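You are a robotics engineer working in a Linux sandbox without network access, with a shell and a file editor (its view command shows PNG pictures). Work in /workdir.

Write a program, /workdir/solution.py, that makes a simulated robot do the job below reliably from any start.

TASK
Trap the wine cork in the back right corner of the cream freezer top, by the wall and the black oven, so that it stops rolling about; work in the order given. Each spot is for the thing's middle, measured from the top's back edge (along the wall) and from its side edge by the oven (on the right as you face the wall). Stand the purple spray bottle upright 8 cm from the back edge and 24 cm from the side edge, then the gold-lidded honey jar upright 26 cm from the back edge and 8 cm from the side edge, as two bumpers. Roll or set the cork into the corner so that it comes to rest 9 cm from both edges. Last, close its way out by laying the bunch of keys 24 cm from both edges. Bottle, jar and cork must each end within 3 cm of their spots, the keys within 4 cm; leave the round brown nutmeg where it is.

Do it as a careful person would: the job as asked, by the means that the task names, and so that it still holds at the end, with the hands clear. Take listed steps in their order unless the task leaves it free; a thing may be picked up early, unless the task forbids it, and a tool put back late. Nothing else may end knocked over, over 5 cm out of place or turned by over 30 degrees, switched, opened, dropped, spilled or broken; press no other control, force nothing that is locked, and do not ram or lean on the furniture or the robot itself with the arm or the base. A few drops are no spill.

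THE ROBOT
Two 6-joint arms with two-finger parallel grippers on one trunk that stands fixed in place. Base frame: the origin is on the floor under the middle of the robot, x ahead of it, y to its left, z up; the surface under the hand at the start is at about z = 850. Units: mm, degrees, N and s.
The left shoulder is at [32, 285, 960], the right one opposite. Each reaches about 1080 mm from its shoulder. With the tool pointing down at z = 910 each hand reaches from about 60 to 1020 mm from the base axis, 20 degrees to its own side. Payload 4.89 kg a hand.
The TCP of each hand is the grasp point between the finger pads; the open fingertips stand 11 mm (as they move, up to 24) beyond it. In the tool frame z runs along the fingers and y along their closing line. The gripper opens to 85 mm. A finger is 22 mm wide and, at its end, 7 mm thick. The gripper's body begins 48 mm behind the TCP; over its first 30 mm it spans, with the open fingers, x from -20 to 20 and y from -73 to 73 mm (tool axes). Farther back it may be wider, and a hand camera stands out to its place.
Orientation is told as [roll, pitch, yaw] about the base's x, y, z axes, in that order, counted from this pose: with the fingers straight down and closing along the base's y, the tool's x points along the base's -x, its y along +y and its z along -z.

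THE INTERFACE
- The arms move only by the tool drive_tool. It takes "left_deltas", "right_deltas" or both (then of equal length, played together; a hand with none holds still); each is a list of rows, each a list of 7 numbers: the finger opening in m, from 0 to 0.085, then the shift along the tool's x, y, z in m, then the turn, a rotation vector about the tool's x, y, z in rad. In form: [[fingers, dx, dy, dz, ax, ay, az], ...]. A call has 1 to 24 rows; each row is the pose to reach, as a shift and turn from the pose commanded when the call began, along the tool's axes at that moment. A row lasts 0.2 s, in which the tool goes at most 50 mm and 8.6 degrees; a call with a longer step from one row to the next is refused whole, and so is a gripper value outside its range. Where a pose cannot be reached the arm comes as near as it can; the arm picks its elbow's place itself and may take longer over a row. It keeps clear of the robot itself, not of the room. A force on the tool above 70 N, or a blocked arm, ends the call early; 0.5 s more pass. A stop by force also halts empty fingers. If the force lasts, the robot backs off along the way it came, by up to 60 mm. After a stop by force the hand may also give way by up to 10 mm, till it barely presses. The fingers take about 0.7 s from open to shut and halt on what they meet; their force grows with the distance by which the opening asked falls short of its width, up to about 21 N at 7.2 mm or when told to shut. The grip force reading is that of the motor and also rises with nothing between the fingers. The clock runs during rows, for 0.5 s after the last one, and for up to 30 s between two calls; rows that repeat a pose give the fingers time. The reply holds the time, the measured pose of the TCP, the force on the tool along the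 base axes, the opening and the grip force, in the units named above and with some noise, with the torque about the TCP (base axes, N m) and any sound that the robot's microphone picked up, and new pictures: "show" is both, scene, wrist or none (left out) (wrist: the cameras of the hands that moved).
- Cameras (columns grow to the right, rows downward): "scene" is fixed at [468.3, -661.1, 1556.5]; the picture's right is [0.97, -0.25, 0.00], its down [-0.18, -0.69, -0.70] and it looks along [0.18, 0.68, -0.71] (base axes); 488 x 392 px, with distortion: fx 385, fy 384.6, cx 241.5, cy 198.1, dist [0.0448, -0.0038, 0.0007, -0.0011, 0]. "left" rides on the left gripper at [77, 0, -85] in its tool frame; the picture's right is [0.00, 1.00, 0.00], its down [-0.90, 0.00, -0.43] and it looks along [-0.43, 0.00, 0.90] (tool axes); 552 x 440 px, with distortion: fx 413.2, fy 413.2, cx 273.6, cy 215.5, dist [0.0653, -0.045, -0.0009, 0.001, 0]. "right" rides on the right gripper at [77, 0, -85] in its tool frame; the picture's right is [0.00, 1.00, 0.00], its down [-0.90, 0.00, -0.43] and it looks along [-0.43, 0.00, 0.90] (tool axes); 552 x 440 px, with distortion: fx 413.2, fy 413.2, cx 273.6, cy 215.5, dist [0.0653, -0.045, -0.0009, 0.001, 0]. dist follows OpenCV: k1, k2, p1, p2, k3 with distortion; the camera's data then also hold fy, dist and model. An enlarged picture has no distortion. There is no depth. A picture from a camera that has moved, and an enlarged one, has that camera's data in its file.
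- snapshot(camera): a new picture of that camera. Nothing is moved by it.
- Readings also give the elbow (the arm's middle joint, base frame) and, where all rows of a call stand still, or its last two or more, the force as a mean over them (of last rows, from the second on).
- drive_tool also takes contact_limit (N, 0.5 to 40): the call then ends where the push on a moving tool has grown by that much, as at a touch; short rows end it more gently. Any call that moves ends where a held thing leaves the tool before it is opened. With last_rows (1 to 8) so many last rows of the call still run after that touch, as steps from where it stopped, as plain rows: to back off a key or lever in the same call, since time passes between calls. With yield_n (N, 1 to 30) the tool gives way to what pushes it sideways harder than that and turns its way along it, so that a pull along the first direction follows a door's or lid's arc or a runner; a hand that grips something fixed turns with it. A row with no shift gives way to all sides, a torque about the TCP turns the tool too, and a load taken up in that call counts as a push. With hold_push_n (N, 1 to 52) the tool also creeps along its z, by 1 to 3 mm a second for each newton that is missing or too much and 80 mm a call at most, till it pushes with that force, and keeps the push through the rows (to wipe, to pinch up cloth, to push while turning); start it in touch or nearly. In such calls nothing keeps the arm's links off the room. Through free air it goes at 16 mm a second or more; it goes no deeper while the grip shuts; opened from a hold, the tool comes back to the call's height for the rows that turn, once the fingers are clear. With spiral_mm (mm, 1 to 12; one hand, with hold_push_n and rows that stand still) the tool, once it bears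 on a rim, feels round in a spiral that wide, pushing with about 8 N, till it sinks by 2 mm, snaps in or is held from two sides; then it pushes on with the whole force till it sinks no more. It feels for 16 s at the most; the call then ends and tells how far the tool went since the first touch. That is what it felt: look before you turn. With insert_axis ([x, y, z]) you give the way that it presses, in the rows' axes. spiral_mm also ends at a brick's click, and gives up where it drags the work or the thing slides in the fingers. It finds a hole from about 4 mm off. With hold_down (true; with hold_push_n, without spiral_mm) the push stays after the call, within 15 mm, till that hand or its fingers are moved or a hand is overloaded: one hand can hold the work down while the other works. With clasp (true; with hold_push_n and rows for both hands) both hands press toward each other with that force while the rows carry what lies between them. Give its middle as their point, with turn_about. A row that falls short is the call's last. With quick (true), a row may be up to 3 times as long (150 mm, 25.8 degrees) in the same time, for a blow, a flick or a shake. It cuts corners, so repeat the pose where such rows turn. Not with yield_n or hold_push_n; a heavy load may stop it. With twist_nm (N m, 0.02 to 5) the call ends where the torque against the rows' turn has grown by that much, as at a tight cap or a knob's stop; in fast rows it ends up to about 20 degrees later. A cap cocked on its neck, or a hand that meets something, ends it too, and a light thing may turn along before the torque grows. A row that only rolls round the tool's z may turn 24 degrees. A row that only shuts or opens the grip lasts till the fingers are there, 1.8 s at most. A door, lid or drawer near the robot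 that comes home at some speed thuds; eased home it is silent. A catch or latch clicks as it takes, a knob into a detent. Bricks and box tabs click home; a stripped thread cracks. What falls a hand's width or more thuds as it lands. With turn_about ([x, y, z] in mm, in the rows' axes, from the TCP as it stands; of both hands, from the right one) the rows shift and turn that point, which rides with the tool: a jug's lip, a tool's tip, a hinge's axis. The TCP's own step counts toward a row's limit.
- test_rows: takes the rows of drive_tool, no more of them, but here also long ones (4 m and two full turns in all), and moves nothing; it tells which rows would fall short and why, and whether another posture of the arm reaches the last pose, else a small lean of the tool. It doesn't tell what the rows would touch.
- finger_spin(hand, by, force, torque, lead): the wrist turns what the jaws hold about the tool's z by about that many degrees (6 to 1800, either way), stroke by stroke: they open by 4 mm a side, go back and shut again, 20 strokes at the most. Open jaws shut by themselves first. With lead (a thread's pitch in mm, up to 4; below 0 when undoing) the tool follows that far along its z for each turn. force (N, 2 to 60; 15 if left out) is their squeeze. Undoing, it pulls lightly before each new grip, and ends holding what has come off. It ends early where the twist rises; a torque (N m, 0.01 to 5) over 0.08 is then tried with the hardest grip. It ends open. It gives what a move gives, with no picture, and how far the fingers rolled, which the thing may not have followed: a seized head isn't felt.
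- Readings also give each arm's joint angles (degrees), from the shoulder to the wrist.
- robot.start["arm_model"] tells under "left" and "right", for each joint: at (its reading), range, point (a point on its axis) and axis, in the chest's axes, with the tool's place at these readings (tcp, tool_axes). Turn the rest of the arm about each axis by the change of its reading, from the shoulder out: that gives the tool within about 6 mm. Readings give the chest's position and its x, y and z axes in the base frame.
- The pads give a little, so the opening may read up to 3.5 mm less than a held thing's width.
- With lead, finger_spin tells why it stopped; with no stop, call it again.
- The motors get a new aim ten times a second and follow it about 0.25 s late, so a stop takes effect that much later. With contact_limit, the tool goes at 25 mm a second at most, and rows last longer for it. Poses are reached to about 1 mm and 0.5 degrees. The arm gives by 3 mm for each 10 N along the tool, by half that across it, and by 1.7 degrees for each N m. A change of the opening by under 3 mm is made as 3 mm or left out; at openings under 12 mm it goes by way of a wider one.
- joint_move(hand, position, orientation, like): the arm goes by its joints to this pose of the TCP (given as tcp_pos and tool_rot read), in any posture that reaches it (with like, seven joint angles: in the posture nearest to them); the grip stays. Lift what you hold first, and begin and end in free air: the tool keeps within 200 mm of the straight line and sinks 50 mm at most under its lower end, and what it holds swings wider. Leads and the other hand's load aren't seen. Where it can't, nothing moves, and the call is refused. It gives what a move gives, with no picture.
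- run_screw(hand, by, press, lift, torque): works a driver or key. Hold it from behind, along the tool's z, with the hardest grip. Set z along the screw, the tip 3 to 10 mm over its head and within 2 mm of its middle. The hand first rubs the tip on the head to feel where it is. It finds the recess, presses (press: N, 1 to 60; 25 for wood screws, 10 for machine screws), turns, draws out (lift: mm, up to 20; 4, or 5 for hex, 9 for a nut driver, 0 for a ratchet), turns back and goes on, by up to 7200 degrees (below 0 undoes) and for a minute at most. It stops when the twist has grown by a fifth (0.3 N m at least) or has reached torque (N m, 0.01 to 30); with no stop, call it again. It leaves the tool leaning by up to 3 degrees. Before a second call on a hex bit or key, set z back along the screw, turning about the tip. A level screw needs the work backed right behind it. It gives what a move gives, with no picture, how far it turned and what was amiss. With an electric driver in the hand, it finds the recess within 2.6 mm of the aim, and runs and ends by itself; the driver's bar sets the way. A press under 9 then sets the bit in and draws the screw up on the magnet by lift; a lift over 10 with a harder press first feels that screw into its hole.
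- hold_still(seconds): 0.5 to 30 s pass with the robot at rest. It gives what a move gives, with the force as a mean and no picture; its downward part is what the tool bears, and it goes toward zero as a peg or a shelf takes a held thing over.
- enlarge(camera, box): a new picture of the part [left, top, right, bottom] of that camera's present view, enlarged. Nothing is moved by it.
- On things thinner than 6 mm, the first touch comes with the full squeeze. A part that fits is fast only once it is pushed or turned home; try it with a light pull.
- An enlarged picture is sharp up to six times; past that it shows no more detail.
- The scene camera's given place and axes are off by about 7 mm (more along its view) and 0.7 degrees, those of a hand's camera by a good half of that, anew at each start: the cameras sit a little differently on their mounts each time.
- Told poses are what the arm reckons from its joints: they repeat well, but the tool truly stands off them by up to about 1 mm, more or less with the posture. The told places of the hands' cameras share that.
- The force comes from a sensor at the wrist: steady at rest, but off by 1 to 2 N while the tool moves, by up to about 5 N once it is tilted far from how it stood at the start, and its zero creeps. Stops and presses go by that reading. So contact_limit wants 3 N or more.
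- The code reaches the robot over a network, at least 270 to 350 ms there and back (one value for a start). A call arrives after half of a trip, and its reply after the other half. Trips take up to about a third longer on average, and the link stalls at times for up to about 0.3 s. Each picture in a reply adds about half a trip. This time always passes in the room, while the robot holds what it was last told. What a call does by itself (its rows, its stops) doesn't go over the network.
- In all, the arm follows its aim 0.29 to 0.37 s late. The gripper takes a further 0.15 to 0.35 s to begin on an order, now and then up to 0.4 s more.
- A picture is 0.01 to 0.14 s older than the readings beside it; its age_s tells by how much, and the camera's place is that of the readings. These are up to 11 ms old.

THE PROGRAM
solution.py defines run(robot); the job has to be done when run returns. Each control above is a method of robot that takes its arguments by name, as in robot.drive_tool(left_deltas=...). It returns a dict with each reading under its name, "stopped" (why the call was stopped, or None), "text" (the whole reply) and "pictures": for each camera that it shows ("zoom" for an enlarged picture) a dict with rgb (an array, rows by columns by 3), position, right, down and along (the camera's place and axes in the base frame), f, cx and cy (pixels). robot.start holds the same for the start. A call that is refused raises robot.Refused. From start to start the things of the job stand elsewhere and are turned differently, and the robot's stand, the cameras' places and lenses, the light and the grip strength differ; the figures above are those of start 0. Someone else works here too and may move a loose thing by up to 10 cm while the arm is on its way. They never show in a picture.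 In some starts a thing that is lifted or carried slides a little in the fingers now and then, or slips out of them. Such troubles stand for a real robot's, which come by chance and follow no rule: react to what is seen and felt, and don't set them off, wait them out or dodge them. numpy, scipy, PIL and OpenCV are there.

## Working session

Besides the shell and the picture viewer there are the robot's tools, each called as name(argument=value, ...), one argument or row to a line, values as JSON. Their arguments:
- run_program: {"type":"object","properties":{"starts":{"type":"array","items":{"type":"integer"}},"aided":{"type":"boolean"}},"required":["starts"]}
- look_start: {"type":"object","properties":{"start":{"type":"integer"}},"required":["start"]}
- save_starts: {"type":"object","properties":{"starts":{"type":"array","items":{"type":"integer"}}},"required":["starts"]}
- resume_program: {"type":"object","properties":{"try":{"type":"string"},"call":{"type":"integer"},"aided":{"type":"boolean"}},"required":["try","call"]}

Start 0 reads:
time: 0.0
left_tcp_pos: [527.6, 187.8, 1148.9]
left_tool_rot: [-0.1, 0.0, 0.0]
left_wrist_force: [0.0, 0.0, 0.0]
left_torque: [0.0, 0.0, 0.0]
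left_grip_width: 85.2
left_finger_force: 0.0
left_joint angles: [11.5, 1.7, 0.0, 87.4, 89.1, 89.9, 11.5]
left_elbow: [71.0, 411.1, 1385.2]
right_tcp_pos: [560.1, -218.1, 1121.1]
right_tool_rot: [0.1, -0.1, 0.2]
right_wrist_force: [0.0, 0.0, 0.0]
right_torque: [0.0, 0.0, 0.0]
right_grip_width: 85.2
right_finger_force: 0.1
right_joint angles: [7.6, 4.1, 0.0, 88.9, 93.1, 90.0, 7.4]
right_elbow: [89.0, -409.1, 1383.9]
chest position: [0.2, 0.0, 960.1]
chest axes: [[1.0, 0.0, 0.0], [0.0, 1.0, 0.0], [0.0, 0.0, 1.0]]
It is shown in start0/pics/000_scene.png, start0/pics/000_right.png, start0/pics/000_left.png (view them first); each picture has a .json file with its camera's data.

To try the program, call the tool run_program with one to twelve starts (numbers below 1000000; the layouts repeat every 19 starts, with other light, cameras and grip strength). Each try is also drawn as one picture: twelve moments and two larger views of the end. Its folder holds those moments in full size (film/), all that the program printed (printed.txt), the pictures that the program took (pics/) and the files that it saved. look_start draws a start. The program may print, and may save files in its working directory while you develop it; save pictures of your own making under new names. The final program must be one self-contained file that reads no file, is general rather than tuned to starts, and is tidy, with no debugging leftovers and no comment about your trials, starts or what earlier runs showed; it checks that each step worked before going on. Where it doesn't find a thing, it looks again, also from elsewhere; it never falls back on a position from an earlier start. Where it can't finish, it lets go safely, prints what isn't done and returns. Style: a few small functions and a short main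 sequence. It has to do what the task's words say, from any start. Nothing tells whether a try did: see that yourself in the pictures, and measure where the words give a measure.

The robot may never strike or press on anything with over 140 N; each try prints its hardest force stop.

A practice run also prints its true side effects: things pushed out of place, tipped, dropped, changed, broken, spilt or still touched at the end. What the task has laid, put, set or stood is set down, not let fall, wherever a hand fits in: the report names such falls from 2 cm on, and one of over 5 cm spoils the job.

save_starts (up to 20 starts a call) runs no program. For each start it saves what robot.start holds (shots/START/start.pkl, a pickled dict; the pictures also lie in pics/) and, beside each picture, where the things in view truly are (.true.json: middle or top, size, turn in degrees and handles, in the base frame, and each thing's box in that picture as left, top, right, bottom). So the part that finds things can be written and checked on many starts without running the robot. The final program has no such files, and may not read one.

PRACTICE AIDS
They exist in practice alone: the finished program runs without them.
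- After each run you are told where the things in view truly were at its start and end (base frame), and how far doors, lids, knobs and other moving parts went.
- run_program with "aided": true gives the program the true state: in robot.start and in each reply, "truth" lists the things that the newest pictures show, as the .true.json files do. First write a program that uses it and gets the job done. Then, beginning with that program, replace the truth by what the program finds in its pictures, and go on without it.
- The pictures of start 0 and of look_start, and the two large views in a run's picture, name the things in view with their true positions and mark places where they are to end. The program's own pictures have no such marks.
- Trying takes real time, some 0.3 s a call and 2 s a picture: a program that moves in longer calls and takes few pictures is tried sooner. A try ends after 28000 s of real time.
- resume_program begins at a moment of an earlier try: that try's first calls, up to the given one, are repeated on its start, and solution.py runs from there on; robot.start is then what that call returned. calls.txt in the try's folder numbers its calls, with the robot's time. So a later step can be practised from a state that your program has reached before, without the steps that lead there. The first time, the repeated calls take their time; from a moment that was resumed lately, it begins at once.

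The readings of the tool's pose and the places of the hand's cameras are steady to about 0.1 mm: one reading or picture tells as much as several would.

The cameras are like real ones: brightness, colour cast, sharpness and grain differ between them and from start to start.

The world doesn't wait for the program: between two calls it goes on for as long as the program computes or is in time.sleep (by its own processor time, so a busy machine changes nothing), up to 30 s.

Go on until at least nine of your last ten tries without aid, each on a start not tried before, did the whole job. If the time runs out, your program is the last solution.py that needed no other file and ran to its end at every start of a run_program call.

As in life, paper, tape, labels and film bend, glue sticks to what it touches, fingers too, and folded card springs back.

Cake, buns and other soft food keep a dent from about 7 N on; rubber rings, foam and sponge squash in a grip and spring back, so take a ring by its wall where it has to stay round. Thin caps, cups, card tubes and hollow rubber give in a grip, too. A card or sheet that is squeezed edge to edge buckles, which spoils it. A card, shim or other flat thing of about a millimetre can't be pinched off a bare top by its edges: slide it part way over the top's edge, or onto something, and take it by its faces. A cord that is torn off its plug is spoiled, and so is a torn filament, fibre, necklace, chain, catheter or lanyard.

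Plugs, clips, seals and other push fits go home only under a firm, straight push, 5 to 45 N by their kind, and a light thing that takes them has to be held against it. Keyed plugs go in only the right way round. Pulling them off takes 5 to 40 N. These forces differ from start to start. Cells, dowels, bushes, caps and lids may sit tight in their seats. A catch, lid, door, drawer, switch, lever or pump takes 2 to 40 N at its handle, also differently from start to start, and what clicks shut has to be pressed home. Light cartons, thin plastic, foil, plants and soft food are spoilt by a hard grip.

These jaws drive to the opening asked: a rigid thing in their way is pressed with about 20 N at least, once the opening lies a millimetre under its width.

```bash
cd /workdir; ls -laR . | head -50; cat start0/pics/*.json; nproc; python3 -c "import cv2, scipy, numpy; print(cv2.__version__, scipy.__version__, numpy.__version__)"
```

```text
.:
total 16
drwxr-xr-x  4 agent agent 4096 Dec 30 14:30 .
drwxr-xr-x 22 root  root  4096 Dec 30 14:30 ..
drwxr-xr-x  2 agent agent 4096 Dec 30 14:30 pics
drwxr-xr-x  3 agent agent 4096 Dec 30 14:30 start0

./pics:
total 8
drwxr-xr-x 2 agent agent 4096 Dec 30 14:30 .
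drwxr-xr-x 4 agent agent 4096 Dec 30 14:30 ..

./start0:
total 12
drwxr-xr-x 3 agent agent 4096 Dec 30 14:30 .
drwxr-xr-x 4 agent agent 4096 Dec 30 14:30 ..
drwxr-xr-x 2 agent agent 4096 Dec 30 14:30 pics

./start0/pics:
total 952
drwxr-xr-x 2 agent agent   4096 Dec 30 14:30 .
drwxr-xr-x 3 agent agent   4096 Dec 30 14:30 ..
-rw-r--r-- 1 agent agent    268 Jan  1  1970 000_left.json
-rw-r--r-- 1 agent agent 340067 Jan  1  1970 000_left.png
-rw-r--r-- 1 agent agent    270 Jan  1  1970 000_right.json
-rw-r--r-- 1 agent agent 337198 Jan  1  1970 000_right.png
-rw-r--r-- 1 agent agent    275 Jan  1  1970 000_scene.json
-rw-r--r-- 1 agent agent 269674 Jan  1  1970 000_scene.png
{"position": [451.3, 188.9, 1233.2], "right": [0.0004, 1.0, -0.0007], "down": [0.9035, 0.0, 0.4287], "along": [0.4287, -0.0009, -0.9035], "f": 413.2, "cx": 273.6, "cy": 215.5, "fy": 413.2, "dist": [0.0653, -0.045, -0.0009, 0.001, 0], "model": "radial", "age_s": 0.116}{"position": [483.3, -219.1, 1205.4], "right": [-0.003, 1.0, 0.0018], "down": [0.9026, 0.0019, 0.4306], "along": [0.4306, 0.0029, -0.9026], "f": 413.2, "cx": 273.6, "cy": 215.5, "fy": 413.2, "dist": [0.0653, -0.045, -0.0009, 0.001, 0], "model": "radial", "age_s": 0.108}{"position": [468.3, -661.1, 1556.5], "right": [0.967, -0.2548, 0.0], "down": [-0.1813, -0.6879, -0.7028], "along": [0.1791, 0.6796, -0.7114], "f": 385.0, "cx": 241.5, "cy": 198.1, "fy": 384.6, "dist": [0.0448, -0.0038, 0.0007, -0.0011, 0], "model": "radial", "age_s": 0.113}2
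4.12.0 1.16.1 2.3.5
```

View /workdir/start0/pics/000_scene.png

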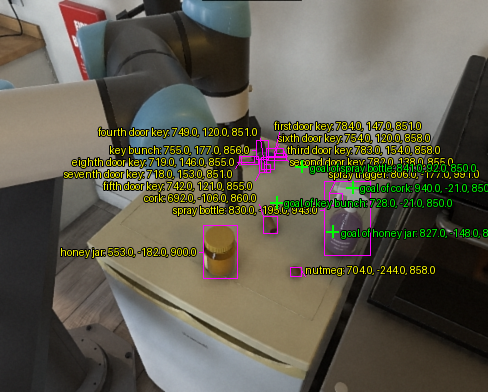

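View /workdir/start0/pics/000_right.png

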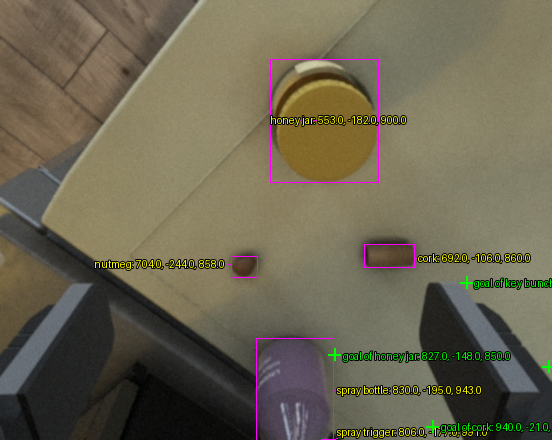

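View /workdir/start0/pics/000_left.png

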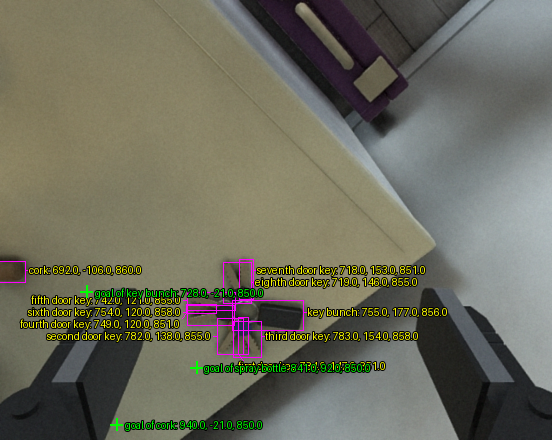

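save_starts(
  starts=[0,1,2,3,4,5,6,7,8,9,10,11,12,13,14,15,16,17,18],
)

```text
shots/0: start.pkl, pics/000_scene.true.json, pics/000_right.true.json, pics/000_left.true.json
shots/1: start.pkl, pics/000_scene.true.json, pics/000_right.true.json, pics/000_left.true.json
shots/2: start.pkl, pics/000_scene.true.json, pics/000_right.true.json, pics/000_left.true.json
shots/3: start.pkl, pics/000_scene.true.json, pics/000_right.true.json, pics/000_left.true.json
shots/4: start.pkl, pics/000_scene.true.json, pics/000_right.true.json, pics/000_left.true.json
shots/5: start.pkl, pics/000_scene.true.json, pics/000_right.true.json, pics/000_left.true.json
shots/6: start.pkl, pics/000_scene.true.json, pics/000_right.true.json, pics/000_left.true.json
shots/7: start.pkl, pics/000_scene.true.json, pics/000_right.true.json, pics/000_left.true.json
shots/8: start.pkl, pics/000_scene.true.json, pics/000_right.true.json, pics/000_left.true.json
shots/9: start.pkl, pics/000_scene.true.json, pics/000_right.true.json, pics/000_left.true.json
shots/10: start.pkl, pics/000_scene.true.json, pics/000_right.true.json, pics/000_left.true.json
shots/11: start.pkl, pics/000_scene.true.json, pics/000_right.true.json, pics/000_left.true.json
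shots/12: start.pkl, pics/000_scene.true.json, pics/000_right.true.json, pics/000_left.true.json
shots/13: start.pkl, pics/000_scene.true.json, pics/000_right.true.json, pics/000_left.true.json
shots/14: start.pkl, pics/000_scene.true.json, pics/000_right.true.json, pics/000_left.true.json
shots/15: start.pkl, pics/000_scene.true.json, pics/000_right.true.json, pics/000_left.true.json
shots/16: start.pkl, pics/000_scene.true.json, pics/000_right.true.json, pics/000_left.true.json
shots/17: start.pkl, pics/000_scene.true.json, pics/000_right.true.json, pics/000_left.true.json
shots/18: start.pkl, pics/000_scene.true.json, pics/000_right.true.json, pics/000_left.true.json
```

```bash
cd /workdir; ls -R shots/0; cat shots/0/pics/000_scene.true.json; echo; python3 -c "
import pickle
d=pickle.load(open('shots/0/start.pkl','rb'))
for k,v in d.items():
    if k=='pictures':
        for c,p in v.items(): print(c,{a:(b if a!='rgb' else b.shape) for a,b in p.items()})
    else: print(k,repr(v))
"
```

```text
shots/0:
pics
start.pkl

shots/0/pics:
000_left.json
000_left.png
000_left.true.json
000_right.json
000_right.png
000_right.true.json
000_scene.json
000_scene.png
000_scene.true.json
{"time_s": 0.0, "things": [{"name": "spray bottle", "centre": [830.0, -195.0, 943.0], "size": [79.0, 74.0, 185.0], "yaw": -38.0, "tilt": 0, "foot_top_z": [850.0, 1035.0], "box": [324, 181, 370, 255]}, {"name": "freezer top", "top": [661.0, -39.0, 850.0], "size": [520.0, 500.0], "yaw": -135.0}, {"name": "honey jar", "centre": [553.0, -182.0, 900.0], "size": [72.0, 72.0, 100.0], "yaw": -147.0, "tilt": 0, "foot_top_z": [850.0, 950.0], "box": [203, 225, 237, 278]}, {"name": "cork", "centre": [692.0, -106.0, 860.0], "size": [21.0, 42.0, 21.0], "yaw": 2.0, "tilt": 0, "foot_top_z": [850.0, 871.0], "box":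 [263, 216, 277, 233]}, {"name": "key bunch", "centre": [755.0, 177.0, 856.0], "size": [85.0, 37.0, 12.0], "yaw": -99.0, "tilt": 0, "foot_top_z": [850.0, 862.0], "box": [256, 140, 268, 159]}, {"name": "spray trigger", "centre": [806.0, -177.0, 991.0], "handles": [[802.0, -174.0, 983.0]], "moves": "turns", "axis": [-0.61, -0.79, 0.0], "pivot": [810.0, -180.0, 1013.0], "now": -0.0, "shut_open": [0.0, 20.0], "box": [329, 193, 342, 205]}, {"name": "nutmeg", "centre": [704.0, -244.0, 858.0], "size": [20.0, 25.0, 17.0], "yaw": -135.0, "tilt": 2, "foot_top_z": [849.0, 867.0], "box": [290, 267, 301, 276]}, {"name": "eighth door key", "centre": [719.0, 146.0, 855.0], "moves": "turns", "axis": [0.0, 0.0, 1.0], "pivot": [736.0, 152.0, 853.0], "now": 0.0, "shut_open": [-14.0, 14.0], "box": [241, 156, 258, 164]}, {"name": "seventh door key", "centre": [718.0, 153.0, 851.0], "moves": "turns", "axis": [0.0, 0.0, 1.0], "pivot": [736.0, 152.0, 850.0], "now": 0.0, "shut_open": [-14.0, 14.0], "box": [239, 156, 254, 162]}, {"name": "fifth door key", "centre": [742.0, 121.0, 855.0], "moves": "turns", "axis": [0.0, 0.0, 1.0], "pivot": [749.0, 138.0, 853.0], "now": 0.0, "shut_open": [-14.0, 14.0], "box": [259, 159, 266, 172]}, {"name": "sixth door key", "centre": [754.0, 120.0, 858.0], "moves": "turns", "axis": [0.0, 0.0, 1.0], "pivot": [749.0, 138.0, 856.0], "now": 0.0, "shut_open": [-14.0, 14.0], "box": [261, 157, 274, 169]}, {"name": "fourth door key", "centre": [749.0, 120.0, 851.0], "moves": "turns", "axis": [0.0, 0.0, 1.0], "pivot": [749.0, 138.0, 850.0], "now": 0.0, "shut_open": [-14.0, 14.0], "box": [264, 164, 270, 172]}, {"name": "third door key", "centre": [783.0, 154.0, 858.0], "moves": "turns", "axis": [0.0, 0.0, 1.0], "pivot": [766.0, 147.0, 856.0], "now": -0.0, "shut_open": [-14.0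, 14.0], "box": [266, 148, 283, 157]}, {"name": "second door key", "centre": [782.0, 138.0, 855.0], "moves": "turns", "axis": [0.0, 0.0, 1.0], "pivot": [766.0, 147.0, 853.0], "now": -0.0, "shut_open": [-14.0, 14.0], "box": [266, 156, 286, 160]}, {"name": "first door key", "centre": [784.0, 147.0, 851.0], "moves": "turns", "axis": [0.0, 0.0, 1.0], "pivot": [766.0, 147.0, 850.0], "now": 0.0, "shut_open": [-14.0, 14.0], "box": [274, 153, 285, 157]}]}
stopped None
text 'time: 0.0\nleft_tcp_pos: [527.6, 187.8, 1148.9]\nleft_tool_rot: [-0.1, 0.0, 0.0]\nleft_wrist_force: [0.0, 0.0, 0.0]\nleft_torque: [0.0, 0.0, 0.0]\nleft_grip_width: 85.2\nleft_finger_force: 0.0\nleft_joint angles: [11.5, 1.7, 0.0, 87.4, 89.1, 89.9, 11.5]\nleft_elbow: [71.0, 411.1, 1385.2]\nright_tcp_pos: [560.1, -218.1, 1121.1]\nright_tool_rot: [0.1, -0.1, 0.2]\nright_wrist_force: [0.0, 0.0, 0.0]\nright_torque: [0.0, 0.0, 0.0]\nright_grip_width: 85.2\nright_finger_force: 0.1\nright_joint angles: [7.6, 4.1, 0.0, 88.9, 93.1, 90.0, 7.4]\nright_elbow: [89.0, -409.1, 1383.9]\nchest position: [0.2, 0.0, 960.1]\nchest axes: [[1.0, 0.0, 0.0], [0.0, 1.0, 0.0], [0.0, 0.0, 1.0]]'
time 0.0
left_tcp_pos [527.6, 187.8, 1148.9]
left_tool_rot [-0.1, 0.0, 0.0]
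left_wrist_force [0.0, 0.0, 0.0]
left_torque [0.0, 0.0, 0.0]
left_grip_width 85.2
left_finger_force 0.0
left_joint angles [11.5, 1.7, 0.0, 87.4, 89.1, 89.9, 11.5]
left_elbow [71.0, 411.1, 1385.2]
right_tcp_pos [560.1, -218.1, 1121.1]
right_tool_rot [0.1, -0.1, 0.2]
right_wrist_force [0.0, 0.0, 0.0]
right_torque [0.0, 0.0, 0.0]
right_grip_width 85.2
right_finger_force 0.1
right_joint angles [7.6, 4.1, 0.0, 88.9, 93.1, 90.0, 7.4]
right_elbow [89.0, -409.1, 1383.9]
chest position [0.2, 0.0, 960.1]
chest axes [[1.0, 0.0, 0.0], [0.0, 1.0, 0.0], [0.0, 0.0, 1.0]]
scene {'position': array([ 468.3, -661.1, 1556.5]), 'right': array([ 0.967 , -0.2548,  0.    ]), 'down': array([-0.1813, -0.6879, -0.7028]), 'along': array([ 0.1791,  0.6796, -0.7114]), 'f': 385.0, 'cx': 241.5, 'cy': 198.1, 'fy': 384.6, 'dist': array([ 0.0448, -0.0038,  0.0007, -0.0011,  0.    ]), 'model': 'radial', 'age_s': 0.113, 'rgb': (392, 488, 3)}
right {'position': array([ 483.3, -219.1, 1205.4]), 'right': array([-0.003 ,  1.    ,  0.0018]), 'down': array([0.9026, 0.0019, 0.4306]), 'along': array([ 0.4306,  0.0029, -0.9026]), 'f': 413.2, 'cx': 273.6, 'cy': 215.5, 'fy': 413.2, 'dist': array([ 0.0653, -0.045 , -0.0009,  0.001 ,  0.    ]), 'model': 'radial', 'age_s': 0.108, 'rgb': (440, 552, 3)}
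left {'position': array([ 451.3,  188.9, 1233.2]), 'right': array([ 4.e-04,  1.e+00, -7.e-04]), 'down': array([0.9035, 0.    , 0.4287]), 'along': array([ 4.287e-01, -9.000e-04, -9.035e-01]), 'f': 413.2, 'cx': 273.6, 'cy': 215.5, 'fy': 413.2, 'dist': array([ 0.0653, -0.045 , -0.0009,  0.001 ,  0.    ]), 'model': 'radial', 'age_s': 0.116, 'rgb': (440, 552, 3)}
arm_model {'left': {'at': [11.51, 1.73, 0.0, 87.36, 89.07, 89.92, 11.51], 'range': [[-170.0, 170.0], [-95.0, 112.0], [0.0, 0.0], [2.0, 164.0], [-66.0, 273.0], [-170.0, 170.0], [-175.0, 175.0]], 'point': [[60.0, 420.0, 0.0], [32.5, 284.8, 0.0], [32.5, 284.8, 0.0], [71.2, 410.6, 424.8], [455.3, 332.4, 431.0], [429.9, 207.9, 431.0], [527.9, 187.8, 331.0]], 'axis': [[0.0, 0.0, -1.0], [0.1996, 0.9799, 0.0], [0.0, 0.0, 0.0], [0.1996, 0.9799, 0.0], [-0.1996, -0.9799, 0.0], [0.9799, -0.1996, -0.0004], [0.0007, 0.0013, 1.0]], 'slides': [False, False, False, False, False, False, False], 'tcp': [527.8, 187.6, 188.9], 'tool_axes': [[-1.0, 0.0, 0.0007], [0.0, 1.0, -0.0013], [-0.0007, -0.0013, -1.0]]}, 'right': {'at': [7.59, 4.11, 0.0, 88.94, 93.11, 89.95, 7.4], 'range': [[-170.0, 170.0], [-95.0, 112.0], [0.0, 0.0], [2.0, 164.0], [-66.0, 273.0], [-170.0, 170.0], [-175.0, 175.0]], 'point': [[60.0, -420.0, 0.0], [41.8, -283.2, 0.0], [41.8, -283.2, 0.0], [89.3, -409.0, 423.9], [477.3, -357.4, 403.0], [460.5, -231.5, 403.0], [559.8, -218.2, 303.2]], 'axis': [[0.0, 0.0, 1.0], [-0.132, 0.9912, 0.0], [0.0, 0.0, 0.0], [-0.132, 0.9912, 0.0], [0.132, -0.9912, 0.0], [-0.9912, -0.132, -0.0011], [0.001, 0.001, -1.0]], 'slides': [False, False, False, False, False, False, False], 'tcp': [559.9, -218.0, 161.1], 'tool_axes': [[-1.0, -0.0033, -0.001], [-0.0033, 1.0, 0.001], [0.001, 0.001, -1.0]]}}
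```

```bash
cd /workdir; mkdir -p dev; cat > dev/mont.py <<'E'
import pickle,numpy as np,cv2,sys
def load(s): return pickle.load(open(f'/workdir/shots/{s}/start.pkl','rb'))
if __name__=='__main__':
  for g in range(0,19,4):
    rows=[]
    for s in range(g,min(g+4,19)):
        d=load(s); ims=[]
        for c in ['scene','right','left']:
            im=d['pictures'][c]['rgb']; o=np.zeros((440,552,3),np.uint8); o[:im.shape[0],:im.shape[1]]=im
            cv2.putText(o,f'{s} {c}',(5,20),0,0.6,(255,0,0),2); ims.append(o)
        rows.append(np.hstack(ims))
    cv2.imwrite(f'/workdir/dev/m{g}.png',np.vstack(rows)[...,::-1])
E
python3 dev/mont.py
```

```text
(no output)
```

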